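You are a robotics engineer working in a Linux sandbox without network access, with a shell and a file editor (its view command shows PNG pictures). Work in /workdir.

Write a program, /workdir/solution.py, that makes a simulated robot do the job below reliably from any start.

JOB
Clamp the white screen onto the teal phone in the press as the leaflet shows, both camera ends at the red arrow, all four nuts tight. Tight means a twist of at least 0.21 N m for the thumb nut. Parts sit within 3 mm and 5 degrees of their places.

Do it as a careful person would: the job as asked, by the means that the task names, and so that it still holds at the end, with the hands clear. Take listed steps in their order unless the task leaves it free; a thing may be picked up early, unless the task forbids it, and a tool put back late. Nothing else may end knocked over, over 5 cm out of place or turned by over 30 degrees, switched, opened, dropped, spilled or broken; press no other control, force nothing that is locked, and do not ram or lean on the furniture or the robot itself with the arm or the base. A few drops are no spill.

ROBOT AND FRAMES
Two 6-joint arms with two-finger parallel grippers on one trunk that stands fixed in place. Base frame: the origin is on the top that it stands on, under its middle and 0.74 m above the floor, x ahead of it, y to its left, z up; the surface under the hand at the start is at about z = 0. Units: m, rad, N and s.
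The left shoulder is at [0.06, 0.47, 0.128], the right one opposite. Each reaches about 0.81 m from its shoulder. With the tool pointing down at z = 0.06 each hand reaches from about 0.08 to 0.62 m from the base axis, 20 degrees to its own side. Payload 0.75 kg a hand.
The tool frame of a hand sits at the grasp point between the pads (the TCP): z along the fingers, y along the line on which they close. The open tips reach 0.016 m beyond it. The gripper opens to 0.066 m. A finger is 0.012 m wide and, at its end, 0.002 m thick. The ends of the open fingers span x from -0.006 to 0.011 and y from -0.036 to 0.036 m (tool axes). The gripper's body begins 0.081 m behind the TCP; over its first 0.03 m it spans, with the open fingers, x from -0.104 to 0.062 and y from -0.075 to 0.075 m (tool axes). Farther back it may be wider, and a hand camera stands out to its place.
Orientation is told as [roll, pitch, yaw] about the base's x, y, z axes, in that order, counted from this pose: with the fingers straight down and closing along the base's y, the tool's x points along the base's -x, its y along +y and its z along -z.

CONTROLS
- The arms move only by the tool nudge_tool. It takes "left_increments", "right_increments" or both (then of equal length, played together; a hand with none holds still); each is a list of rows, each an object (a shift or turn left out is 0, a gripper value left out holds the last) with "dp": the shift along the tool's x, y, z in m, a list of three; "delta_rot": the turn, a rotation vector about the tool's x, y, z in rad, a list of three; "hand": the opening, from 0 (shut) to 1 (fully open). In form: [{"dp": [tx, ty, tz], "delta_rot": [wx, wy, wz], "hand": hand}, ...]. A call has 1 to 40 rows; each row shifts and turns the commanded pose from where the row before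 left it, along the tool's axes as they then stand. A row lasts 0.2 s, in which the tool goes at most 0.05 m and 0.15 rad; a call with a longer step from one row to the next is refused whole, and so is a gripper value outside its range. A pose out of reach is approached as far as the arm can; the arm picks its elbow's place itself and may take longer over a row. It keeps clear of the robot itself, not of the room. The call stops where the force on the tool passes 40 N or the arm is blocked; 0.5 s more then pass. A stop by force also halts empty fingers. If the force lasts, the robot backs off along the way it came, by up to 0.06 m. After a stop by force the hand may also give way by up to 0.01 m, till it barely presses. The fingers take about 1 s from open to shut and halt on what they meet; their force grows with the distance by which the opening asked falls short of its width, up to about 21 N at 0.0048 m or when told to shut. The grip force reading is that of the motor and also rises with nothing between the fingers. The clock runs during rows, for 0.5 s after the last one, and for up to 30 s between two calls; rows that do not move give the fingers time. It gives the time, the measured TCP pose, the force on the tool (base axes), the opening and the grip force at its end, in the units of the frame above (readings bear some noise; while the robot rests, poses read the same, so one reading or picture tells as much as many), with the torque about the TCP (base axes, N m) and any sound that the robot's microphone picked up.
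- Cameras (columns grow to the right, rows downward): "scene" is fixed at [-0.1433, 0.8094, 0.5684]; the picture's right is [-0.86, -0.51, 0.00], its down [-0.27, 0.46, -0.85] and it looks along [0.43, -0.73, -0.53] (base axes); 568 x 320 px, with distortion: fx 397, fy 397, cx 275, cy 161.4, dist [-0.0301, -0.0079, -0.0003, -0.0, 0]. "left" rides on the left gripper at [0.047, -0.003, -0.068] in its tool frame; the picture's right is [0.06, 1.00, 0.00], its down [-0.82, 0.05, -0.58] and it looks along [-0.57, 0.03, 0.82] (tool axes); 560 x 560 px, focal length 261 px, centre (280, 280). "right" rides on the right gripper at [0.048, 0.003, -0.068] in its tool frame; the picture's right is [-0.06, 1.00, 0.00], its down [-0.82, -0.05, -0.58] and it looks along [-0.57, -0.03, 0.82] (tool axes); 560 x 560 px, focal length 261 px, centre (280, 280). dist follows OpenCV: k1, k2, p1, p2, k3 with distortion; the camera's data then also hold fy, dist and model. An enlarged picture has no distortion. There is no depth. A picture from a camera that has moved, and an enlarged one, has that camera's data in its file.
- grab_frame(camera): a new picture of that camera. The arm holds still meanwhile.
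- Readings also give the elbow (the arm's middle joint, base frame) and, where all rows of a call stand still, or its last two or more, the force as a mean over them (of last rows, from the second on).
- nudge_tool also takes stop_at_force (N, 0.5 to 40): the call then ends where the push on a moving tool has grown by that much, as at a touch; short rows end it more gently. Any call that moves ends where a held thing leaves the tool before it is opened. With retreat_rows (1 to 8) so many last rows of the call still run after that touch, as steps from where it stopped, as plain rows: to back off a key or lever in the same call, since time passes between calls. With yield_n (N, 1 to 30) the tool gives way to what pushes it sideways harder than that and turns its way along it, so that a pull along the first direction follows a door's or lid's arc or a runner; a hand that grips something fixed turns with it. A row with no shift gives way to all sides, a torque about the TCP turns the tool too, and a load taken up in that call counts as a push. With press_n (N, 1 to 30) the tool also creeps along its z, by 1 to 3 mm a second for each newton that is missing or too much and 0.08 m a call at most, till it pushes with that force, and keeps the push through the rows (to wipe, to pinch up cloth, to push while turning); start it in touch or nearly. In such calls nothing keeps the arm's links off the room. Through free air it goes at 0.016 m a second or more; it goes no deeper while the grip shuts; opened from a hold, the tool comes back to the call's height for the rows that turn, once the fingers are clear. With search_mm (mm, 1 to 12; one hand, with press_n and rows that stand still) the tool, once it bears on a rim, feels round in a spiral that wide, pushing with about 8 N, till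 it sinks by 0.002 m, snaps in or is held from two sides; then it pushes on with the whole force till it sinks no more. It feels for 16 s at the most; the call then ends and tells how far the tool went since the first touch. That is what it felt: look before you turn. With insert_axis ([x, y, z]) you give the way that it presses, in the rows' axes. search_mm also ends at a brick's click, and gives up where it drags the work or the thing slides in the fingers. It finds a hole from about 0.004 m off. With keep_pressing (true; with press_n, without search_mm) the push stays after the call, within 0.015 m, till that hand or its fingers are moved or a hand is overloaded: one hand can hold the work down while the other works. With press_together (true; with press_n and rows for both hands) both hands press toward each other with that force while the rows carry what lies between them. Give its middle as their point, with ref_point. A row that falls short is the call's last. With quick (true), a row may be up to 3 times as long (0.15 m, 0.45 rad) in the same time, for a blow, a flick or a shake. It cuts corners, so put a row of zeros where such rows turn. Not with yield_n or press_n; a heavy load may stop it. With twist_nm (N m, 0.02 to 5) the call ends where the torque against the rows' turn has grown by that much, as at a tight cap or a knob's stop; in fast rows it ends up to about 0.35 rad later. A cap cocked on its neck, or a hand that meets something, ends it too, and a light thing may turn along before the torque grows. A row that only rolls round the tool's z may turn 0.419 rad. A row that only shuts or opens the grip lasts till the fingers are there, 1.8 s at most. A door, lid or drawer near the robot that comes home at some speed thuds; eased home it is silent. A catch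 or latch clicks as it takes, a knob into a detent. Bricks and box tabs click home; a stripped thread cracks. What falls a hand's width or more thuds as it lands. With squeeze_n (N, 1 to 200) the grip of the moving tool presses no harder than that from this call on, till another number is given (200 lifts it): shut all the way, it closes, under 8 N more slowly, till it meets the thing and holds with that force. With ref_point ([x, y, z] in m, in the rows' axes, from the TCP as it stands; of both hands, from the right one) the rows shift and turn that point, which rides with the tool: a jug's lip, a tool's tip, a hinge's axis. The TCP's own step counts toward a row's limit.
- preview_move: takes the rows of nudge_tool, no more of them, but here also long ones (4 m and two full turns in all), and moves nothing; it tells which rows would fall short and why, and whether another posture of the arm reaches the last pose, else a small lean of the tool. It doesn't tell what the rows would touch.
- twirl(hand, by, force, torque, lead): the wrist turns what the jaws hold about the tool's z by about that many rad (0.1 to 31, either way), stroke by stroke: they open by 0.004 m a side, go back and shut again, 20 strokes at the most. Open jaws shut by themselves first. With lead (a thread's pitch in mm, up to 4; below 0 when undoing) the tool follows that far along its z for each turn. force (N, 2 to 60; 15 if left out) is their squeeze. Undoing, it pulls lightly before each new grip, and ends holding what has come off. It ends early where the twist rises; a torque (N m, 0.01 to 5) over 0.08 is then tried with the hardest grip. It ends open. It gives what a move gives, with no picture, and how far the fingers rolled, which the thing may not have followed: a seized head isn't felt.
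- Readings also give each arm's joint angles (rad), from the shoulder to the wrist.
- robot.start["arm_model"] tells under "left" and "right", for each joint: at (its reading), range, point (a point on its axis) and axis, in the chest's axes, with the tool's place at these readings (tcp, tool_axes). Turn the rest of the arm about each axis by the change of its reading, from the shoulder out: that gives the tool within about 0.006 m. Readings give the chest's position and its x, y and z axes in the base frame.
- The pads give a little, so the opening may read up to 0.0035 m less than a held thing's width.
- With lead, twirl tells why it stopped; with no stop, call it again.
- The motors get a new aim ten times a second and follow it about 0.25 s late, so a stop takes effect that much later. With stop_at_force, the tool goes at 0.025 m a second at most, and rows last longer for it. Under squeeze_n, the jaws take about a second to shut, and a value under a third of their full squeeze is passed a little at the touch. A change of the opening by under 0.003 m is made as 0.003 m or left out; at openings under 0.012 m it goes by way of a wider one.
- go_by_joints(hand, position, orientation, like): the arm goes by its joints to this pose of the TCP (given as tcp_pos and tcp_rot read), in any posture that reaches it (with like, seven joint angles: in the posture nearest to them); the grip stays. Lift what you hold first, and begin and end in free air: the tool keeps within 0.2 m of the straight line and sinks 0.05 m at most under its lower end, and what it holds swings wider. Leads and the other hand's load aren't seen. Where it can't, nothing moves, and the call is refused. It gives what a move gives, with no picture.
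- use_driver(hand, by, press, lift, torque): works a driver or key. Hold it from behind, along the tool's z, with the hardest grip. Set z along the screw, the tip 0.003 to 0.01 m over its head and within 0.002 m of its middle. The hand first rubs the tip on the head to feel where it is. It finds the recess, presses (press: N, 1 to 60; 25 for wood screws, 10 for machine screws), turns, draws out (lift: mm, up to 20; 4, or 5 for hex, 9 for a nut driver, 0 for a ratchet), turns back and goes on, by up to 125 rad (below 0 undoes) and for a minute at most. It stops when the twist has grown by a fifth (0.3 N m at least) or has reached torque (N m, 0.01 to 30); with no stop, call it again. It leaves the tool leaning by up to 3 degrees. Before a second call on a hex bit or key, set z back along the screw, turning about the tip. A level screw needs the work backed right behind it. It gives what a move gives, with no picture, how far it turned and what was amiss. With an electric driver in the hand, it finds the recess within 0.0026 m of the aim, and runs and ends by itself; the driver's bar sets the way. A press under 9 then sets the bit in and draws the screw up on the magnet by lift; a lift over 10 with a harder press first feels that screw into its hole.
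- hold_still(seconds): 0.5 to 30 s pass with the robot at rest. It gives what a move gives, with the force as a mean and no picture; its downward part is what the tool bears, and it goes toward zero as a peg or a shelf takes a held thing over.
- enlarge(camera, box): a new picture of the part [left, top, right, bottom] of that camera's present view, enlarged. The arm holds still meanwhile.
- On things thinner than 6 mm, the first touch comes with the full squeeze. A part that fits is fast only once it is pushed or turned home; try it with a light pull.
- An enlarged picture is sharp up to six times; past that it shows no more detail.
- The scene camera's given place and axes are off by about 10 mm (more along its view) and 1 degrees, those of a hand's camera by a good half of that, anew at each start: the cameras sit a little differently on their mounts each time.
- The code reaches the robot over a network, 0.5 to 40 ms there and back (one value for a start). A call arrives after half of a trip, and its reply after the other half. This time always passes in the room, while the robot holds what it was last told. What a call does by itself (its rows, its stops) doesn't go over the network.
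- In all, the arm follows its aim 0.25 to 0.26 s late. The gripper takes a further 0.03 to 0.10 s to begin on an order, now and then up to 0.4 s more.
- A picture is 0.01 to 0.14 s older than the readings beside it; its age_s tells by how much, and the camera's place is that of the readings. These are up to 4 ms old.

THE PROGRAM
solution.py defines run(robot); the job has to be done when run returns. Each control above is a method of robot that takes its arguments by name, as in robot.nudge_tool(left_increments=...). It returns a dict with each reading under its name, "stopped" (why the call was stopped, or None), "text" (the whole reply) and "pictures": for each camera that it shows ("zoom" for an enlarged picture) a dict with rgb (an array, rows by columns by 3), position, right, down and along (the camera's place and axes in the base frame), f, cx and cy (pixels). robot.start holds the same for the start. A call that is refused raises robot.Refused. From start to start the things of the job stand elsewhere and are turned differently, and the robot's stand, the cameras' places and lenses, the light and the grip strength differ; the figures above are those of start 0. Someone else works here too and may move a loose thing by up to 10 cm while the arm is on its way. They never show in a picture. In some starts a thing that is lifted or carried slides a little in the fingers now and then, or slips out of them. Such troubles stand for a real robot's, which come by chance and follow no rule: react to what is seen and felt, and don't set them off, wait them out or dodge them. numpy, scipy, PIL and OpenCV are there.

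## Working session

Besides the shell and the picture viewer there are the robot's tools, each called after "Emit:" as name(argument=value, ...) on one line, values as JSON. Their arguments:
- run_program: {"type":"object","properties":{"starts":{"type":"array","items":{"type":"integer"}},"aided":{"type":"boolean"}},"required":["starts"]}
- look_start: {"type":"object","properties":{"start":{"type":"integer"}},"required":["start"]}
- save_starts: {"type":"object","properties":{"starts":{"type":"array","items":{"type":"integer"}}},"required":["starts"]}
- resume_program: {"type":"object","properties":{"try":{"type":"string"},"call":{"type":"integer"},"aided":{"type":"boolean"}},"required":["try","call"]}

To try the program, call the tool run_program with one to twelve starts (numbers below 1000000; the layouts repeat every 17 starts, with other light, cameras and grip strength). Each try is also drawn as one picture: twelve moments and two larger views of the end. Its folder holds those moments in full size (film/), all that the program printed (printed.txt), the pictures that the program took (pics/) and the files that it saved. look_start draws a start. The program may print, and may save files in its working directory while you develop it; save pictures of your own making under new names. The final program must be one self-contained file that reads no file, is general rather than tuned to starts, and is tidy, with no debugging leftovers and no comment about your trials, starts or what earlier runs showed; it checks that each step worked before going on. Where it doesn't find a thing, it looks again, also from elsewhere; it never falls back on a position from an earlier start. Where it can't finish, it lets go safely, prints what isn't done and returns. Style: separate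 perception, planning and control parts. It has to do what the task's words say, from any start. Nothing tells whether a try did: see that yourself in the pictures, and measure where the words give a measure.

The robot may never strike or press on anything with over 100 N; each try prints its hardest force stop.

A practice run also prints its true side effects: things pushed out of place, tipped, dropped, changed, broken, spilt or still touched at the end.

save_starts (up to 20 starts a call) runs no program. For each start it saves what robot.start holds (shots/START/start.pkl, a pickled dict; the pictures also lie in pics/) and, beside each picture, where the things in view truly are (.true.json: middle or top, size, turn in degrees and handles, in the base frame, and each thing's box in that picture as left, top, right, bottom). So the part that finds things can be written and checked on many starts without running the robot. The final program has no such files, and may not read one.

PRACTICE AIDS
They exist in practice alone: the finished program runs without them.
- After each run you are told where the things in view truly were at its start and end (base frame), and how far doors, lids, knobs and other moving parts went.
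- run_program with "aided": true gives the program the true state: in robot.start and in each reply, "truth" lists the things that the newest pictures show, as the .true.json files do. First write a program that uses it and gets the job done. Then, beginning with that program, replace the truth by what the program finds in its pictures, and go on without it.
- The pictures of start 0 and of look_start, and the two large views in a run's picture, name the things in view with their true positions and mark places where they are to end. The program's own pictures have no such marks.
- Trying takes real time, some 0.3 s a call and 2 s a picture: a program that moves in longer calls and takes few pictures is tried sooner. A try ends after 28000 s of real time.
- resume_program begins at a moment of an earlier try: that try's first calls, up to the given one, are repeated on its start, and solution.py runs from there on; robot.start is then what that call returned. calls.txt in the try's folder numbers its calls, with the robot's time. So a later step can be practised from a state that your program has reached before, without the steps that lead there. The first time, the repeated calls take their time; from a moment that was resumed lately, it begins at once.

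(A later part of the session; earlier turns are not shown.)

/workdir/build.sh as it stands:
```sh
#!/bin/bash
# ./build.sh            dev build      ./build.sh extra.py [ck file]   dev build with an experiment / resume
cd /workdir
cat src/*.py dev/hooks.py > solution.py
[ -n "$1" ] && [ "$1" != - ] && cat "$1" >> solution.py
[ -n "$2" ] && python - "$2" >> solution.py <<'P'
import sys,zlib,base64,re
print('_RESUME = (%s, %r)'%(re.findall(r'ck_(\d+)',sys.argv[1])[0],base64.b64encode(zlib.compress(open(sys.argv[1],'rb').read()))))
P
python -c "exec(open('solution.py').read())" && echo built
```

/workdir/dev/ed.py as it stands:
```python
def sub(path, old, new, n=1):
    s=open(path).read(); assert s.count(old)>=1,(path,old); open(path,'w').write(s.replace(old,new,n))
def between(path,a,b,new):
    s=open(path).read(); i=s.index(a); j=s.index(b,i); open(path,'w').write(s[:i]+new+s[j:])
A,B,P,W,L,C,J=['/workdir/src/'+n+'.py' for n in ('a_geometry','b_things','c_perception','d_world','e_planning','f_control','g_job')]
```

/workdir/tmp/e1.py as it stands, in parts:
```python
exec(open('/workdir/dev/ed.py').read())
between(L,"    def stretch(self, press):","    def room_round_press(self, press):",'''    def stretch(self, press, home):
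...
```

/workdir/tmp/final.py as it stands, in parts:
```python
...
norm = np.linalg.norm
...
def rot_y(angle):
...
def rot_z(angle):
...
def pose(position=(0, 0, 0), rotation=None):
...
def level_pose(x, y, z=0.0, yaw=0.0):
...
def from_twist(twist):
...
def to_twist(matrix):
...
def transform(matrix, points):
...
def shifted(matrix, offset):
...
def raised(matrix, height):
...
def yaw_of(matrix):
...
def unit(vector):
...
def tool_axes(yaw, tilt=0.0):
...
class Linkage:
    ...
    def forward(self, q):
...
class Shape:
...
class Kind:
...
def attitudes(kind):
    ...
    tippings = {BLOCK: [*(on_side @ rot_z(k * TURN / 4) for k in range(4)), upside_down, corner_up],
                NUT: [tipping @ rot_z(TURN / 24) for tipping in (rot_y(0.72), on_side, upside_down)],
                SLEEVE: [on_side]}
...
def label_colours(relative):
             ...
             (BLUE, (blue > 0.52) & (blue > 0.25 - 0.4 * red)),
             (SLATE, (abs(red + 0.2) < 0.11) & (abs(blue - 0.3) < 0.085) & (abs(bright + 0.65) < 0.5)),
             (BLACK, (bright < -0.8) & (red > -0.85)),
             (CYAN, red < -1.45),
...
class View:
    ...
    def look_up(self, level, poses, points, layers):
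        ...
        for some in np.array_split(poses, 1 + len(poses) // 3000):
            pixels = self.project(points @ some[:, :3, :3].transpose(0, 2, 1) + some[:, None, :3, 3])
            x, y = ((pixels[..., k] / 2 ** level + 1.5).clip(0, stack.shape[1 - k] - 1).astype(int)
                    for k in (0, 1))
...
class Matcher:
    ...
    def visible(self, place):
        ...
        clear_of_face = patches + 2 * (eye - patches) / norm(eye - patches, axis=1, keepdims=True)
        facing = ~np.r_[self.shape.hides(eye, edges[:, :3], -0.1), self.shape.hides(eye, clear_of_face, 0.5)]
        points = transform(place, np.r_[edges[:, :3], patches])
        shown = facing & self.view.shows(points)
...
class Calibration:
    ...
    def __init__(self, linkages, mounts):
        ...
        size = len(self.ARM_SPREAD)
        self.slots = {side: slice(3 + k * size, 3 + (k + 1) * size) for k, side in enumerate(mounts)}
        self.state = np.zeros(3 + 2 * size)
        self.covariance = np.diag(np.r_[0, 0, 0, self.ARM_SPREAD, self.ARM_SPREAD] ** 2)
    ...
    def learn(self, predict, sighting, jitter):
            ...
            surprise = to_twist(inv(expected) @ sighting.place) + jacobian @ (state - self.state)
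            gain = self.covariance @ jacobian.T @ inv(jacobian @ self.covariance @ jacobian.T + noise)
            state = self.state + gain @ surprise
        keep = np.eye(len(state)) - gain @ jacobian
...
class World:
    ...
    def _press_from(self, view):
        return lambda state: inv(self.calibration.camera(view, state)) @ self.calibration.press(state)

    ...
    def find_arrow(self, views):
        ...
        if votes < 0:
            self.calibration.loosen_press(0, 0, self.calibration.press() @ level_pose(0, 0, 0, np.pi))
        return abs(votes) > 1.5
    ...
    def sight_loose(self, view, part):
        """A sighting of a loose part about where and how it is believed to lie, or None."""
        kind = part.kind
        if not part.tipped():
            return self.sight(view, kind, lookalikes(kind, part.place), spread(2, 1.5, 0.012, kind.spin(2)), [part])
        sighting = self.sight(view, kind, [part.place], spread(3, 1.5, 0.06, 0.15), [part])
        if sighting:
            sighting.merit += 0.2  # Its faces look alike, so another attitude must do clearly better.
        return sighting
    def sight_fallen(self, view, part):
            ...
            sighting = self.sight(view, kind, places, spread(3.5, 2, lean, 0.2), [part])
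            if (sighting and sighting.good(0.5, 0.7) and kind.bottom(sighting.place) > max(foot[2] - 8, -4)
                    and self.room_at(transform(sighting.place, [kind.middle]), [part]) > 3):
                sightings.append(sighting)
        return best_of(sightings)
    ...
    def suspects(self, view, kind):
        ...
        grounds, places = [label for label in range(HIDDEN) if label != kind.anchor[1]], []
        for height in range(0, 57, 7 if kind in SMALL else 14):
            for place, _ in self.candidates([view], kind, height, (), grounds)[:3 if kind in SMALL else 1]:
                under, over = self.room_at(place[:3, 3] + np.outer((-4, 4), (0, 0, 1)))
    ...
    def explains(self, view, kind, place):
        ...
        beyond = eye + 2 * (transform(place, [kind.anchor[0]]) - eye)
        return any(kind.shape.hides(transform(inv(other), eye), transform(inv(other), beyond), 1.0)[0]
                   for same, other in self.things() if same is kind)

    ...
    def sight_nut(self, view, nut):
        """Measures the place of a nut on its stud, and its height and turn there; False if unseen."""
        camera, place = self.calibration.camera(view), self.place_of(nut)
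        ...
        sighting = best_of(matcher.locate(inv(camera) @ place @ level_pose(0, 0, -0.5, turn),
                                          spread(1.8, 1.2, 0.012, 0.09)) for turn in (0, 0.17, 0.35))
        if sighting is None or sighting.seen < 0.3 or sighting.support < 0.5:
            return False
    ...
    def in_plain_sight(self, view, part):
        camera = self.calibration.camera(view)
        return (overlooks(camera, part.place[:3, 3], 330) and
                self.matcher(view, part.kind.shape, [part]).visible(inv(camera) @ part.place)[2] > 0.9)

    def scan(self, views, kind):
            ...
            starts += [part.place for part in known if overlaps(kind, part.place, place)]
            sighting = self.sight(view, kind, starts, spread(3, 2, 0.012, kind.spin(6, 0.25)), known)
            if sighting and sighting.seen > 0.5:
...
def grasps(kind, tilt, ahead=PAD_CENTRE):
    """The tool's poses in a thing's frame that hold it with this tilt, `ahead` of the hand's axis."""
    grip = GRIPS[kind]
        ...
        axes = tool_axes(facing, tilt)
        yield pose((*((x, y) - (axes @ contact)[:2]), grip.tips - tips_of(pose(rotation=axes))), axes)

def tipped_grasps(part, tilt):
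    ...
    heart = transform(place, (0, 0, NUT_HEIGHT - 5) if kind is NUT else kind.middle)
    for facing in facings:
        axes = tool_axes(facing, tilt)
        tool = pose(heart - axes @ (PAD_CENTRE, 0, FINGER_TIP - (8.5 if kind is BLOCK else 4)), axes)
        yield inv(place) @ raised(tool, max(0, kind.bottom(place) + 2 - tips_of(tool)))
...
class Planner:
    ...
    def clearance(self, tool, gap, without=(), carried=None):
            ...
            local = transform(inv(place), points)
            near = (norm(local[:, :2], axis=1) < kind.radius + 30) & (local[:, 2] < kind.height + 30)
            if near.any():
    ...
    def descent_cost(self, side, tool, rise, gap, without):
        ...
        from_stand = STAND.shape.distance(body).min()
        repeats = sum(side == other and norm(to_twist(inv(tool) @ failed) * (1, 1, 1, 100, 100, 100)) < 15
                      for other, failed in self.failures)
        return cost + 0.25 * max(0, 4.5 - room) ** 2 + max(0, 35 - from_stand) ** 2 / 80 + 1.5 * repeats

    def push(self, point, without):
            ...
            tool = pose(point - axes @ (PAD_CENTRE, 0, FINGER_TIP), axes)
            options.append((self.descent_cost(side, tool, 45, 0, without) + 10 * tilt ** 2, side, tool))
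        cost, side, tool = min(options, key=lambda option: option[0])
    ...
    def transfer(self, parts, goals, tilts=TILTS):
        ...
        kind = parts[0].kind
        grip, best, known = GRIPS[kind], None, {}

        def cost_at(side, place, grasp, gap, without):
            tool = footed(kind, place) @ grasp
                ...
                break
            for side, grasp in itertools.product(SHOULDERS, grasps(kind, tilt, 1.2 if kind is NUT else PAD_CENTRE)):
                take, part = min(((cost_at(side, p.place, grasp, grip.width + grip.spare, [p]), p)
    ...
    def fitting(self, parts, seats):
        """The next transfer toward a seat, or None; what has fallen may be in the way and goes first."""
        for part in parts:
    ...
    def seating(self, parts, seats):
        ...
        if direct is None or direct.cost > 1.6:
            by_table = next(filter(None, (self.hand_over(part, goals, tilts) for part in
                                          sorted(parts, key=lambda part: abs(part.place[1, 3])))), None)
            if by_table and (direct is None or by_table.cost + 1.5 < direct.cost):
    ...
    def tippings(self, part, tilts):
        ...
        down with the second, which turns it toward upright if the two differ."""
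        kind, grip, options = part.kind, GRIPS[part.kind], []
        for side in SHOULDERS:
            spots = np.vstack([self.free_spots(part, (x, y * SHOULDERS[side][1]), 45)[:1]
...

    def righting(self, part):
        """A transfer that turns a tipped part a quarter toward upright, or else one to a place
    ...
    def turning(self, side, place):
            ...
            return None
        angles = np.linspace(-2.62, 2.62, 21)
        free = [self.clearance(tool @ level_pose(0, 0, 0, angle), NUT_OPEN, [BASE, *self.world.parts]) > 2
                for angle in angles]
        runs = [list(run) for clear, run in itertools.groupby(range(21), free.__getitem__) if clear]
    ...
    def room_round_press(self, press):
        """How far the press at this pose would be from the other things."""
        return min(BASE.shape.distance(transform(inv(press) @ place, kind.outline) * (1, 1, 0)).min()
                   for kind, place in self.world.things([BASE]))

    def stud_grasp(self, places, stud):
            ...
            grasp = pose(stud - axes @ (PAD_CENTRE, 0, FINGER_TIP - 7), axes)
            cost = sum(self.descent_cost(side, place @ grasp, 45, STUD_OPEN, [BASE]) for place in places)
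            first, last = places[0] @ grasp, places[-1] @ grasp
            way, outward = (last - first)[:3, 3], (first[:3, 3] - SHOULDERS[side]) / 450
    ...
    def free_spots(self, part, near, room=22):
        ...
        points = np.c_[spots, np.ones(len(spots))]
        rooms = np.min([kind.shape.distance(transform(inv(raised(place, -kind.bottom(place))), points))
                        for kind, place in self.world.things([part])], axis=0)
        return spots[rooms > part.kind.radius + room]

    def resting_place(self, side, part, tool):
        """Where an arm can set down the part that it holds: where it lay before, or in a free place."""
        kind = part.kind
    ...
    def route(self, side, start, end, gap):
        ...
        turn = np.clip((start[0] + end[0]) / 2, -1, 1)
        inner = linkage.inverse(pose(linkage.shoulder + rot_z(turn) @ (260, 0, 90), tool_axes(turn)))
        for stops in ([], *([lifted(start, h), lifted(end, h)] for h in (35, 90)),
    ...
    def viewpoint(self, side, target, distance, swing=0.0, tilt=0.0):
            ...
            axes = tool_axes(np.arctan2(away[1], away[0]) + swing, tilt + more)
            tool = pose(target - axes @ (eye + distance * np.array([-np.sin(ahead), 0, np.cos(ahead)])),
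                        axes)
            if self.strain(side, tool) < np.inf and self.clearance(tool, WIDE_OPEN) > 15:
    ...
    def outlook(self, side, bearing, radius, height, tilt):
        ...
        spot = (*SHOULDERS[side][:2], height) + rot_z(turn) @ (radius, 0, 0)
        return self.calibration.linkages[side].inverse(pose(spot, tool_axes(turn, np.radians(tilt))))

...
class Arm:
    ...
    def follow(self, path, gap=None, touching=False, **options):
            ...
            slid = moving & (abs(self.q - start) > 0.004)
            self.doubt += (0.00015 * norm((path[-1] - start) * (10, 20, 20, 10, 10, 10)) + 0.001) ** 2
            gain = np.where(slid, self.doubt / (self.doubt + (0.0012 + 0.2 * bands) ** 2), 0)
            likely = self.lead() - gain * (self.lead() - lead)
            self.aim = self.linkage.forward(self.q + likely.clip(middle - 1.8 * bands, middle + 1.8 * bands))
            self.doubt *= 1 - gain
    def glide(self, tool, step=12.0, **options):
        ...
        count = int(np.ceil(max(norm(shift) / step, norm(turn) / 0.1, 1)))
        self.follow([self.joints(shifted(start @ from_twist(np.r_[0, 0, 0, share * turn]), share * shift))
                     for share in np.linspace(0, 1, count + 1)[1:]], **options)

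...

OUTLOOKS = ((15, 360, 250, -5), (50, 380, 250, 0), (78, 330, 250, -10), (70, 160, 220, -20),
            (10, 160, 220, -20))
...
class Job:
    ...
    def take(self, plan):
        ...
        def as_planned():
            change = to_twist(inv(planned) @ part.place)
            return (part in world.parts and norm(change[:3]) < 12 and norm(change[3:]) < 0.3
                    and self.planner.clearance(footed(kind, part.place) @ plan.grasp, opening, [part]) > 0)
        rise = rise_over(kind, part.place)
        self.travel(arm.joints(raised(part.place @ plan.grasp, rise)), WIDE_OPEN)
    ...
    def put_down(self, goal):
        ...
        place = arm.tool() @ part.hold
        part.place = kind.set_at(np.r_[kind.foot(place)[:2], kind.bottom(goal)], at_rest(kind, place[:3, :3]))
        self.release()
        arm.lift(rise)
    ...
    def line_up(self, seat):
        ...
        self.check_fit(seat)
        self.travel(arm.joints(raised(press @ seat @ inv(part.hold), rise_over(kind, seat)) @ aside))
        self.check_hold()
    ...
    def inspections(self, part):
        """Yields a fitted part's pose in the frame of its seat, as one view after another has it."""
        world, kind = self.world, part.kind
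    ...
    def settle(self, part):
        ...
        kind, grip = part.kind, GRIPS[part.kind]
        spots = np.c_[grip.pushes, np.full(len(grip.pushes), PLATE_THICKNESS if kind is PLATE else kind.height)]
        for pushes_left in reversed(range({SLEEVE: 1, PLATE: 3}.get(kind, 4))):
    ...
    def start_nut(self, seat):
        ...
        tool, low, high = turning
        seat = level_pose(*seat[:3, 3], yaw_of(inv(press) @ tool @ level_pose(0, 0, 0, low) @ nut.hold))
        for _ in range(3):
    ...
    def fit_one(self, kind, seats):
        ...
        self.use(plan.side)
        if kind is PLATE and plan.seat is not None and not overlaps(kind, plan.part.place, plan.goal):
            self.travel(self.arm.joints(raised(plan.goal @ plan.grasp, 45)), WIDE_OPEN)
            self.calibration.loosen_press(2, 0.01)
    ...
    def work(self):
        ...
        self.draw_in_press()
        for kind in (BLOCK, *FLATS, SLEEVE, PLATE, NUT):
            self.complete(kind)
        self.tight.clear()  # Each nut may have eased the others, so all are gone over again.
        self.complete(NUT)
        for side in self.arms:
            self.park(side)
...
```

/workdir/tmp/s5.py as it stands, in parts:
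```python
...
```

```bash
cd /workdir && cat > tmp/e2.py <<'E'
exec(open('/workdir/dev/ed.py').read())
sub(B,"NUT: [tipping @ rot_z(TURN / 24) for tipping in (rot_y(0.72), on_side, upside_down)],",
      "NUT: [way @ rot_z(TURN / 24) for way in (rot_y(0.72), on_side, upside_down)],")
sub(P,"(SLATE, (abs(red + 0.2) < 0.11) & (abs(blue - 0.3) < 0.085) & (abs(bright + 0.65) < 0.5)),",
      "(SLATE, (abs(red + 0.2) < 0.11) & (abs(blue - 0.3) < 0.085)\n              & (abs(bright + 0.65) < 0.5)),")
sub(P,"            pixels = self.project(points @ some[:, :3, :3].transpose(0, 2, 1) + some[:, None, :3, 3])\n",
      "            turned = points @ some[:, :3, :3].transpose(0, 2, 1)\n            pixels = self.project(turned + some[:, None, :3, 3])\n")
sub(P,"facing = ~np.r_[self.shape.hides(eye, edges[:, :3], -0.1), self.shape.hides(eye, clear_of_face, 0.5)]",
      "facing = ~np.r_[self.shape.hides(eye, edges[:, :3], -0.1),\n                        self.shape.hides(eye, clear_of_face, 0.5)]")
sub(P,"self.slots = {side: slice(3 + k * size, 3 + (k + 1) * size) for k, side in enumerate(mounts)}",
      "self.slots = {side: slice(3 + k * size, 3 + (k + 1) * size)\n                      for k, side in enumerate(mounts)}")
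sub(P,"            gain = self.covariance @ jacobian.T @ inv(jacobian @ self.covariance @ jacobian.T + noise)\n",
      "            cross = self.covariance @ jacobian.T\n            gain = cross @ inv(jacobian @ cross + noise)\n")
sub(W,"        return lambda state: inv(self.calibration.camera(view, state)) @ self.calibration.press(state)",
      "        calibration = self.calibration\n        return lambda state: inv(calibration.camera(view, state)) @ calibration.press(state)")
sub(W,"            self.calibration.loosen_press(0, 0, self.calibration.press() @ level_pose(0, 0, 0, np.pi))",
      "            turned = self.calibration.press() @ level_pose(0, 0, 0, np.pi)\n            self.calibration.loosen_press(0, 0, turned)")
sub(W,"            return self.sight(view, kind, lookalikes(kind, part.place), spread(2, 1.5, 0.012, kind.spin(2)), [part])",
      "            return self.sight(view, kind, lookalikes(kind, part.place),\n                              spread(2, 1.5, 0.012, kind.spin(2)), [part])")
sub(W,"            sighting.merit += 0.2  # Its faces look alike, so another attitude must do clearly better.",
      "            sighting.merit += 0.2  # Its faces look alike, so another attitude must do far better.")
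sub(W,"            if (sighting and sighting.good(0.5, 0.7) and kind.bottom(sighting.place) > max(foot[2] - 8, -4)\n",
      "            if (sighting and sighting.good(0.5, 0.7)\n                    and kind.bottom(sighting.place) > max(foot[2] - 8, -4)\n")
sub(W,'''        for height in range(0, 57, 7 if kind in SMALL else 14):
            for place, _ in self.candidates([view], kind, height, (), grounds)[:3 if kind in SMALL else 1]:''',
'''        step, count = (7, 3) if kind in SMALL else (14, 1)
        for height in range(0, 57, step):
            for place, _ in self.candidates([view], kind, height, (), grounds)[:count]:''')
sub(W,'''        return any(kind.shape.hides(transform(inv(other), eye), transform(inv(other), beyond), 1.0)[0]
                   for same, other in self.things() if same is kind)''',
'''        return any(kind.shape.hides(transform(into, eye), transform(into, beyond), 1.0)[0]
                   for into in (inv(other) for same, other in self.things() if same is kind))''')
sub(W,'''        kind = part.kind
        if any(other.kind is kind and norm(kind.foot(self.place_of(other)) - kind.foot(part.place)) < 14
''','''        kind, foot = part.kind, part.kind.foot(part.place)
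        if any(other.kind is kind and norm(kind.foot(self.place_of(other)) - foot) < 14
''')
sub(W,'"""Measures the place of a nut on its stud, and its height and turn there; False if unseen."""',
      '"""Measures a nut\'s place on its stud, and its height and turn there; False if unseen."""')
sub(W,'''spread(1.8, 1.2, 0.012, 0.09)) for turn in (0, 0.17, 0.35))''','''spread(1.8, 1.2, 0.012, 0.09))
                           for turn in (0, 0.17, 0.35))''')
sub(W,'''        return (overlooks(camera, part.place[:3, 3], 330) and
                self.matcher(view, part.kind.shape, [part]).visible(inv(camera) @ part.place)[2] > 0.9)''',
'''        if not overlooks(camera, part.place[:3, 3], 330):
            return False
        _, _, share = self.matcher(view, part.kind.shape, [part]).visible(inv(camera) @ part.place)
        return share > 0.9''')
sub(W,"            sighting = self.sight(view, kind, starts, spread(3, 2, 0.012, kind.spin(6, 0.25)), known)",
      "            covariance = spread(3, 2, 0.012, kind.spin(6, 0.25))\n            sighting = self.sight(view, kind, starts, covariance, known)")
sub(L,'"""The tool\'s poses in a thing\'s frame that hold it with this tilt, `ahead` of the hand\'s axis."""',
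      '"""The tool\'s poses in a thing\'s frame that hold it with this tilt, `ahead` of the axis."""')
sub(L,"        yield pose((*((x, y) - (axes @ contact)[:2]), grip.tips - tips_of(pose(rotation=axes))), axes)",
      "        height = grip.tips - tips_of(pose(rotation=axes))\n        yield pose((*((x, y) - (axes @ contact)[:2]), height), axes)")
sub(L,'''    for facing in facings:
        axes = tool_axes(facing, tilt)
        tool = pose(heart - axes @ (PAD_CENTRE, 0, FINGER_TIP - (8.5 if kind is BLOCK else 4)), axes)''',
'''    contact = (PAD_CENTRE, 0, FINGER_TIP - (8.5 if kind is BLOCK else 4))
    for facing in facings:
        axes = tool_axes(facing, tilt)
        tool = pose(heart - axes @ contact, axes)''')
sub(L,"            near = (norm(local[:, :2], axis=1) < kind.radius + 30) & (local[:, 2] < kind.height + 30)",
      "            near = ((norm(local[:, :2], axis=1) < kind.radius + 30)\n                    & (local[:, 2] < kind.height + 30))")
sub(L,'''        repeats = sum(side == other and norm(to_twist(inv(tool) @ failed) * (1, 1, 1, 100, 100, 100)) < 15
                      for other, failed in self.failures)
        return cost + 0.25 * max(0, 4.5 - room) ** 2 + max(0, 35 - from_stand) ** 2 / 80 + 1.5 * repeats''',
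'''        repeats = sum(norm(to_twist(inv(tool) @ failed) * (1, 1, 1, 100, 100, 100)) < 15
                      for other, failed in self.failures if other == side)
        crowding = 0.25 * max(0, 4.5 - room) ** 2 + max(0, 35 - from_stand) ** 2 / 80
        return cost + crowding + 1.5 * repeats''')
sub(L,"            options.append((self.descent_cost(side, tool, 45, 0, without) + 10 * tilt ** 2, side, tool))",
      "            cost = self.descent_cost(side, tool, 45, 0, without) + 10 * tilt ** 2\n            options.append((cost, side, tool))")
sub(L,"        grip, best, known = GRIPS[kind], None, {}\n","        grip, best, known = GRIPS[kind], None, {}\n        ahead = 1.2 if kind is NUT else PAD_CENTRE\n")
sub(L,"grasps(kind, tilt, 1.2 if kind is NUT else PAD_CENTRE)):","grasps(kind, tilt, ahead)):")
sub(L,'"""The next transfer toward a seat, or None; what has fallen may be in the way and goes first."""',
      '"""The next transfer toward a seat, or None; what has fallen goes first."""')
sub(L,'''            by_table = next(filter(None, (self.hand_over(part, goals, tilts) for part in
                                          sorted(parts, key=lambda part: abs(part.place[1, 3])))), None)''',
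'''            inner_first = sorted(parts, key=lambda part: abs(part.place[1, 3]))
            moves = (self.hand_over(part, goals, tilts) for part in inner_first)
            by_table = next(filter(None, moves), None)''')
between(L,"        kind, grip, options = part.kind, GRIPS[part.kind], []\n        for side in SHOULDERS:","    def righting(self, part):",
'''        kind, place, options = part.kind, part.place, []
        spots = {side: np.vstack([self.free_spots(part, (x, share * shoulder[1]), 45)[:1]
                                  for x, share in ((200, 0.1), (220, 0.4), (260, 0.8), (320, 0.7))])
                 for side, shoulder in SHOULDERS.items()}
        for side, (first, last) in itertools.product(SHOULDERS, tilts):
            for grasp in tipped_grasps(part, first):
                turned, width = tool_axes(0, last) @ grasp[:3, :3].T, breadth(kind, inv(grasp))
                take = self.descent_cost(side, place @ grasp, rise_over(kind, place),
                                         width + GRIPS[kind].spare, [part])
                if take == np.inf or first != last and turned[2, 2] < min(place[2, 2] + 0.6, 0.9):
                    continue
                for spot, k in itertools.product(spots[side], range(6)):
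                    goal = kind.set_at(np.r_[spot, 0], rot_z(k * TURN / 6) @ turned)
                    put = self.descent_cost(side, goal @ grasp, rise_over(kind, goal), width + 7,
                                            [part])
                    inward = 1 - goal[:2, 2] @ unit(spot - SHOULDERS[side][:2])
                    if put < np.inf:
                        cost = take + put + inward + abs(first)
                        options.append(Transfer(cost, side, part, grasp, goal))
        return sorted(options, key=lambda option: option.cost)

''')
sub(L,'''        angles = np.linspace(-2.62, 2.62, 21)
        free = [self.clearance(tool @ level_pose(0, 0, 0, angle), NUT_OPEN, [BASE, *self.world.parts]) > 2
''','''        angles, without = np.linspace(-2.62, 2.62, 21), [BASE, *self.world.parts]
        free = [self.clearance(tool @ level_pose(0, 0, 0, angle), NUT_OPEN, without) > 2
''')
sub(L,'''        return min(BASE.shape.distance(transform(inv(press) @ place, kind.outline) * (1, 1, 0)).min()
                   for kind, place in self.world.things([BASE]))''',
'''        outlines = np.vstack([transform(inv(press) @ place, kind.outline)
                              for kind, place in self.world.things([BASE])])
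        return BASE.shape.distance(outlines * (1, 1, 0)).min()''')
sub(L,"            cost = sum(self.descent_cost(side, place @ grasp, 45, STUD_OPEN, [BASE]) for place in places)",
      "            cost = sum(self.descent_cost(side, place @ grasp, 45, STUD_OPEN, [BASE])\n                       for place in places)")
sub(L,'''        rooms = np.min([kind.shape.distance(transform(inv(raised(place, -kind.bottom(place))), points))
                        for kind, place in self.world.things([part])], axis=0)
''','''        rooms = np.min([
            kind.shape.distance(transform(inv(raised(place, -kind.bottom(place))), points))
            for kind, place in self.world.things([part])], axis=0)
''')
sub(L,'"""Where an arm can set down the part that it holds: where it lay before, or in a free place."""',
      '"""Where an arm can set down the part it holds: where it lay before, or in a free place."""')
sub(L,"        inner = linkage.inverse(pose(linkage.shoulder + rot_z(turn) @ (260, 0, 90), tool_axes(turn)))",
      "        drawn_in = pose(linkage.shoulder + rot_z(turn) @ (260, 0, 90), tool_axes(turn))\n        inner = linkage.inverse(drawn_in)")
sub(L,'''            tool = pose(target - axes @ (eye + distance * np.array([-np.sin(ahead), 0, np.cos(ahead)])),
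                        axes)''','''            sight_line = distance * np.array([-np.sin(ahead), 0, np.cos(ahead)])
            tool = pose(target - axes @ (eye + sight_line), axes)''')
sub(L,"        return self.calibration.linkages[side].inverse(pose(spot, tool_axes(turn, np.radians(tilt))))",
      "        tool = pose(spot, tool_axes(turn, np.radians(tilt)))\n        return self.calibration.linkages[side].inverse(tool)")
sub(C,"            self.doubt += (0.00015 * norm((path[-1] - start) * (10, 20, 20, 10, 10, 10)) + 0.001) ** 2\n",
      "            travel = norm((path[-1] - start) * (1, 2, 2, 1, 1, 1))\n            self.doubt += (0.0015 * travel + 0.001) ** 2\n")
sub(C,'''            likely = self.lead() - gain * (self.lead() - lead)
            self.aim = self.linkage.forward(self.q + likely.clip(middle - 1.8 * bands, middle + 1.8 * bands))''',
'''            likely = np.clip(self.lead() - gain * (self.lead() - lead),
                             middle - 1.8 * bands, middle + 1.8 * bands)
            self.aim = self.linkage.forward(self.q + likely)''')
sub(C,'''        self.follow([self.joints(shifted(start @ from_twist(np.r_[0, 0, 0, share * turn]), share * shift))
                     for share in np.linspace(0, 1, count + 1)[1:]], **options)''',
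'''        tools = [shifted(start @ from_twist(np.r_[0, 0, 0, share * turn]), share * shift)
                 for share in np.linspace(0, 1, count + 1)[1:]]
        self.follow([self.joints(between) for between in tools], **options)''')
sub(J,'''            return (part in world.parts and norm(change[:3]) < 12 and norm(change[3:]) < 0.3
                    and self.planner.clearance(footed(kind, part.place) @ plan.grasp, opening, [part]) > 0)
''','''            room = self.planner.clearance(footed(kind, part.place) @ plan.grasp, opening, [part])
            return (part in world.parts and room > 0
                    and norm(change[:3]) < 12 and norm(change[3:]) < 0.3)

''')
sub(J,"        part.place = kind.set_at(np.r_[kind.foot(place)[:2], kind.bottom(goal)], at_rest(kind, place[:3, :3]))",
      "        part.place = kind.set_at(np.r_[kind.foot(place)[:2], kind.bottom(goal)],\n                                 at_rest(kind, place[:3, :3]))")
sub(J,"        self.travel(arm.joints(raised(press @ seat @ inv(part.hold), rise_over(kind, seat)) @ aside))",
      "        over = raised(press @ seat @ inv(part.hold), rise_over(kind, seat))\n        self.travel(arm.joints(over @ aside))")
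sub(J,'"""Yields a fitted part\'s pose in the frame of its seat, as one view after another has it."""',
      '"""Yields a fitted part\'s pose in its seat\'s frame, as one view after another has it."""')
sub(J,"        spots = np.c_[grip.pushes, np.full(len(grip.pushes), PLATE_THICKNESS if kind is PLATE else kind.height)]",
      "        top = PLATE_THICKNESS if kind is PLATE else kind.height\n        spots = np.c_[grip.pushes, np.full(len(grip.pushes), top)]")
sub(J,"        seat = level_pose(*seat[:3, 3], yaw_of(inv(press) @ tool @ level_pose(0, 0, 0, low) @ nut.hold))",
      "        wound_back = tool @ level_pose(0, 0, 0, low)\n        seat = level_pose(*seat[:3, 3], yaw_of(inv(press) @ wound_back @ nut.hold))")
sub(J,"        if kind is PLATE and plan.seat is not None and not overlaps(kind, plan.part.place, plan.goal):\n",
      "        if (kind is PLATE and plan.seat is not None\n                and not overlaps(kind, plan.part.place, plan.goal)):\n            # The carried plate will hide the press, so that is measured beforehand.\n")
sub(J,'''        for kind in (BLOCK, *FLATS, SLEEVE, PLATE, NUT):
            left = len(self.world.free_seats(kind)) + bool(self.unchecked and self.unchecked.kind is kind)
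            if left:
                print(f"Not done: {left} x {kind.name} not in place.")
''','''        for kind in LEAFLET_ORDER:
            if self.world.free_seats(kind):
                print(f"Not done: {len(self.world.free_seats(kind))} x {kind.name} not fitted.")
        if self.unchecked:
            print(f"Not done: the last {self.unchecked.kind.name} is not checked in its seat.")
''')
sub(J,"        for kind in (BLOCK, *FLATS, SLEEVE, PLATE, NUT):","        for kind in LEAFLET_ORDER:")
sub(J,"OUTLOOKS = (","LEAFLET_ORDER = (BLOCK, *FLATS, SLEEVE, PLATE, NUT)\nOUTLOOKS = (")
E
python tmp/e2.py && python dev/final.py tmp/final.py && for f in src/*.py; do awk -v f=$f 'length>100 && !/^ *note\(/{print f":"FNR":"$0}' $f; done; ./build.sh && python tmp/s5.py && python tmp/s2.py | grep 035_ && cp -r src src_039
```

```text
2784 lines; over 100: 0 ; over 105: 0
built
030_start16 609.1589704082797 ('left', 14, np.float64(570.8582091940382), array([-43.62,  -7.15,   0.  ,   0.  ,   0.  ,   9.42])) 0.5062441825866699
030_start13 596.8846996223488 ('left', 11, np.float64(559.6150779077745), array([-25.46,   5.52,   0.  ,   0.  ,   0.  ,  10.46])) 0.7398345470428467
038_start46 608.5083591742252 ('left', 15, np.float64(545.9531932168801), array([-30.47, -27.74,   0.  ,   0.  ,   0.  , -13.05])) 0.7744088172912598
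038_start41 573.6712238267396 ('right', 7, np.float64(545.9963916920864), array([-12.97,  16.04,   0.  ,   0.  ,   0.  ,   4.23])) 0.6643381118774414
035_start32 ('right', np.float64(5.603914987302841), np.float64(43.0), array([ 255.98, -380.  ,    4.23])) 3.626873731613159
035_start29 None 0.2069404125213623
```

Emit:
run_program(starts=[33,30,18,19,20,21], aided=true)

```text
start 33: the program ran to its end; ended at 1732 s after 1332 calls; force stops 0; side effects: none; picture: runs/039_start33/film.png
truly, at the start (base frame, m): press base middle [0.398, 0.0, 0.028], turned -2.0 degrees; silicone pad middle [0.252, 0.345, 0.013], turned -98.0 degrees; teal phone body middle [0.273, 0.494, 0.014], turned -98.0 degrees; screen bezel middle [0.339, 0.333, 0.012], turned -98.0 degrees; white touch screen middle [0.36, 0.481, 0.012], turned -98.0 degrees; yellow cushion middle [0.426, 0.32, 0.014], turned -98.0 degrees; corner block middle [0.336, 0.103, 0.012], turned -42.0 degrees; spacer sleeve middle [0.132, -0.268, 0.011], turned 81.0 degrees; corner block middle [0.337, -0.227, 0.012], turned 103.0 degrees; spacer sleeve middle [0.219, 0.207, 0.011], turned 8.0 degrees; corner block middle [0.274, 0.156, 0.012], turned 2.0 degrees; spacer sleeve middle [0.335, -0.144, 0.011], turned 178.0 degrees; corner block middle [0.169, 0.025, 0.012], turned -87.0 degrees; spacer sleeve middle [0.107, -0.126, 0.011], turned -142.0 degrees; pressure plate middle [0.441, -0.249, 0.02], turned -87.0 degrees; thumb nut middle [0.187, 0.088, 0.008], turned 163.0 degrees
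truly, at the end (base frame, m): press base middle [0.35, -0.012, 0.028], turned 6.0 degrees; spacer sleeve middle [0.269, -0.066, 0.029], turned -179.0 degrees; pressure plate middle [0.35, -0.013, 0.059], turned -174.0 degrees; thumb nut middle [0.26, 0.026, 0.057], turned 147.0 degrees; thumb nut middle [0.432, 0.043, 0.057], turned 31.0 degrees; thumb nut middle [0.269, -0.066, 0.057], turned -134.0 degrees; thumb nut middle [0.441, -0.049, 0.057], turned 170.0 degrees; phone parts rest middle [0.345, 0.408, 0.006], turned -98.0 degrees

start 30: the program ran to its end; ended at 1681 s after 1230 calls; force stops 1, the hardest at 40 N; side effects: none; picture: runs/039_start30/film.png
truly, at the start (base frame, m): press base middle [0.443, -0.035, 0.028], turned 95.0 degrees; silicone pad middle [0.23, 0.192, 0.013], turned -87.0 degrees; teal phone body middle [0.222, 0.342, 0.014], turned -87.0 degrees; screen bezel middle [0.318, 0.197, 0.012], turned -87.0 degrees; white touch screen middle [0.31, 0.347, 0.012], turned -87.0 degrees; yellow cushion middle [0.406, 0.202, 0.014], turned -87.0 degrees; corner block middle [0.296, 0.014, 0.012], turned -141.0 degrees; spacer sleeve middle [0.08, -0.332, 0.011], turned -27.0 degrees; corner block middle [0.221, 0.075, 0.012], turned -87.0 degrees; spacer sleeve middle [0.117, -0.248, 0.011], turned 74.0 degrees; corner block middle [0.236, -0.205, 0.012], turned -82.0 degrees; spacer sleeve middle [0.175, -0.118, 0.011], turned 139.0 degrees; corner block middle [0.26, -0.097, 0.012], turned -41.0 degrees; spacer sleeve middle [0.277, -0.15, 0.011], turned 1.0 degrees; pressure plate middle [0.448, -0.282, 0.02], turned -92.0 degrees; thumb nut middle [0.331, -0.117, 0.008], turned -94.0 degrees
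truly, at the end (base frame, m): press base middle [0.417, -0.008, 0.028], turned 94.0 degrees; spacer sleeve middle [0.47, -0.09, 0.029], turned 165.0 degrees; pressure plate middle [0.418, -0.007, 0.059], turned -85.0 degrees; thumb nut middle [0.365, 0.075, 0.057], turned -18.0 degrees; thumb nut middle [0.47, -0.09, 0.057], turned -64.0 degrees; thumb nut middle [0.457, 0.082, 0.057], turned -80.0 degrees; thumb nut middle [0.378, -0.097, 0.057], turned 32.0 degrees; phone parts rest middle [0.31, 0.271, 0.006], turned -87.0 degrees
Trying again: the cushion is not in its seat.

start 18: the program ran to its end; ended at 1526 s after 1150 calls; force stops 0; side effects: none; picture: runs/039_start18/film.png
truly, at the start (base frame, m): press base middle [0.295, -0.046, 0.028], turned 107.0 degrees; silicone pad middle [0.222, 0.226, 0.013], turned -97.0 degrees; teal phone body middle [0.24, 0.375, 0.014], turned -97.0 degrees; screen bezel middle [0.309, 0.215, 0.012], turned -97.0 degrees; white touch screen middle [0.328, 0.364, 0.012], turned -97.0 degrees; yellow cushion middle [0.396, 0.204, 0.014], turned -97.0 degrees; corner block middle [0.524, -0.48, 0.012], turned -55.0 degrees; corner block middle [0.134, -0.023, 0.012], turned -109.0 degrees; spacer sleeve middle [0.434, -0.097, 0.011], turned -72.0 degrees; corner block middle [0.374, -0.345, 0.012], turned -140.0 degrees; spacer sleeve middle [0.113, -0.135, 0.011], turned 120.0 degrees; corner block middle [0.377, -0.444, 0.012], turned -166.0 degrees; spacer sleeve middle [0.085, -0.089, 0.011], turned -34.0 degrees; pressure plate middle [0.47, -0.29, 0.02], turned -90.0 degrees; thumb nut middle [0.299, -0.238, 0.008], turned -53.0 degrees; thumb nut middle [0.372, -0.198, 0.008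], turned -140.0 degrees
truly, at the end (base frame, m): press base middle [0.293, -0.048, 0.028], turned 106.0 degrees; pressure plate middle [0.292, -0.049, 0.059], turned -74.0 degrees; thumb nut middle [0.361, -0.117, 0.057], turned -60.0 degrees; thumb nut middle [0.225, 0.022, 0.057], turned -128.0 degrees; thumb nut middle [0.313, 0.048, 0.057], turned -24.0 degrees; thumb nut middle [0.272, -0.143, 0.057], turned -150.0 degrees; phone parts rest middle [0.314, 0.29, 0.006], turned -97.0 degrees

start 19: the program ran to its end; ended at 2085 s after 1536 calls; force stops 0; side effects: none; picture: runs/039_start19/film.png
truly, at the start (base frame, m): press base middle [0.365, -0.02, 0.028], turned -90.0 degrees; silicone pad middle [0.211, 0.208, 0.013], turned -93.0 degrees; teal phone body middle [0.218, 0.357, 0.014], turned -93.0 degrees; screen bezel middle [0.299, 0.203, 0.012], turned -93.0 degrees; white touch screen middle [0.306, 0.353, 0.012], turned -93.0 degrees; yellow cushion middle [0.387, 0.199, 0.014], turned -93.0 degrees; corner block middle [0.477, -0.011, 0.012], turned -9.0 degrees; spacer sleeve middle [0.132, -0.359, 0.011], turned 26.0 degrees; corner block middle [0.232, -0.017, 0.012], turned -152.0 degrees; spacer sleeve middle [0.242, 0.057, 0.011], turned 7.0 degrees; corner block middle [0.165, -0.067, 0.012], turned -104.0 degrees; spacer sleeve middle [0.265, -0.396, 0.011], turned 160.0 degrees; corner block middle [0.196, -0.197, 0.012], turned 12.0 degrees; spacer sleeve middle [0.394, -0.452, 0.011], turned -56.0 degrees; pressure plate middle [0.455, -0.275, 0.02], turned -87.0 degrees; thumb nut middle [0.24, -0.07, 0.008], turned -76.0 degrees
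truly, at the end (base frame, m): press base middle [0.364, -0.02, 0.028], turned -89.0 degrees; spacer sleeve middle [0.411, -0.105, 0.029], turned -159.0 degrees; pressure plate middle [0.364, -0.019, 0.059], turned -89.0 degrees; thumb nut middle [0.316, 0.066, 0.057], turned -18.0 degrees; thumb nut middle [0.408, 0.067, 0.057], turned -149.0 degrees; thumb nut middle [0.319, -0.106, 0.057], turned -179.0 degrees; thumb nut middle [0.411, -0.105, 0.057], turned 110.0 degrees; phone parts rest middle [0.298, 0.278, 0.006], turned -93.0 degrees
Trying again: the press is not where it was.
Trying again: the arm fell short.
Trying again: the press is not where it was.
Trying again: the arm fell short.
Trying again: no arm can bring a sleeve to its seat.
Trying again: the press is not where it was.

start 20: the program ran to its end; ended at 1587 s after 1154 calls; force stops 0; side effects: none; picture: runs/039_start20/film.png
truly, at the start (base frame, m): press base middle [0.302, -0.053, 0.028], turned 134.0 degrees; silicone pad middle [0.252, 0.213, 0.013], turned -100.0 degrees; teal phone body middle [0.277, 0.361, 0.014], turned -100.0 degrees; screen bezel middle [0.339, 0.199, 0.012], turned -100.0 degrees; white touch screen middle [0.364, 0.347, 0.012], turned -100.0 degrees; yellow cushion middle [0.426, 0.184, 0.014], turned -100.0 degrees; corner block middle [0.1, -0.259, 0.012], turned -119.0 degrees; spacer sleeve middle [0.385, -0.303, 0.011], turned -112.0 degrees; corner block middle [0.426, -0.312, 0.012], turned 1.0 degrees; spacer sleeve middle [0.3, -0.282, 0.011], turned 57.0 degrees; corner block middle [0.41, -0.368, 0.012], turned -121.0 degrees; spacer sleeve middle [0.482, 0.057, 0.011], turned -82.0 degrees; corner block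 middle [0.249, -0.325, 0.012], turned -172.0 degrees; spacer sleeve middle [0.042, -0.219, 0.011], turned -114.0 degrees; pressure plate middle [0.566, -0.399, 0.02], turned 125.0 degrees; thumb nut middle [0.33, -0.206, 0.008], turned 7.0 degrees
truly, at the end (base frame, m): press base middle [0.301, -0.054, 0.028], turned 134.0 degrees; pressure plate middle [0.302, -0.054, 0.059], turned -46.0 degrees; thumb nut middle [0.328, -0.148, 0.057], turned 15.0 degrees; thumb nut middle [0.394, -0.083, 0.057], turned 123.0 degrees; thumb nut middle [0.273, 0.04, 0.057], turned 119.0 degrees; thumb nut middle [0.208, -0.025, 0.057], turned 108.0 degrees; phone parts rest middle [0.347, 0.273, 0.006], turned -100.0 degrees
Trying again: the cushion is not in its seat.
Trying again: the fingers did not close on the pressure plate.
Trying again: the fingers did not close on the pressure plate.

start 21: the program ran to its end; ended at 1725 s after 1295 calls; force stops 0; side effects: none; picture: runs/039_start21/film.png
truly, at the start (base frame, m): press base middle [0.392, -0.068, 0.028], turned -90.0 degrees; silicone pad middle [0.246, 0.187, 0.013], turned -72.0 degrees; teal phone body middle [0.198, 0.329, 0.014], turned -72.0 degrees; screen bezel middle [0.33, 0.215, 0.012], turned -72.0 degrees; white touch screen middle [0.282, 0.357, 0.012], turned -72.0 degrees; yellow cushion middle [0.413, 0.242, 0.014], turned -72.0 degrees; corner block middle [0.324, -0.223, 0.012], turned -76.0 degrees; spacer sleeve middle [0.255, -0.037, 0.011], turned 167.0 degrees; corner block middle [0.274, -0.14, 0.012], turned 147.0 degrees; spacer sleeve middle [0.273, 0.053, 0.011], turned -44.0 degrees; corner block middle [0.367, -0.315, 0.012], turned -164.0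 degrees; spacer sleeve middle [0.445, -0.428, 0.011], turned 164.0 degrees; corner block middle [0.273, -0.206, 0.012], turned -7.0 degrees; spacer sleeve middle [0.38, -0.248, 0.011], turned -65.0 degrees; pressure plate middle [0.47, -0.29, 0.02], turned -90.0 degrees; thumb nut middle [0.283, -0.091, 0.008], turned 99.0 degrees
truly, at the end (base frame, m): press base middle [0.38, -0.029, 0.028], turned -83.0 degrees; corner block middle [0.361, -0.09, 0.024], turned -173.0 degrees; spacer sleeve middle [0.324, 0.052, 0.029], turned -7.0 degrees; corner block middle [0.412, -0.084, 0.024], turned -83.0 degrees; spacer sleeve middle [0.436, -0.109, 0.029], turned -102.0 degrees; spacer sleeve middle [0.344, -0.12, 0.029], turned -58.0 degrees; pressure plate middle [0.381, -0.028, 0.059], turned -83.0 degrees; thumb nut middle [0.324, 0.051, 0.057], turned -168.0 degrees; thumb nut middle [0.344, -0.119, 0.057], turned -104.0 degrees; thumb nut middle [0.416, 0.062, 0.057], turned 74.0 degrees; thumb nut middle [0.436, -0.109, 0.057], turned 153.0 degrees; phone parts rest middle [0.302, 0.284, 0.006], turned -72.0 degrees
Trying again: the silicone pad is not in its seat.
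Trying again: as the silicone pad is held, the fingers do not fit into the press.
Trying again: as the silicone pad is held, the fingers do not fit into the press.
```

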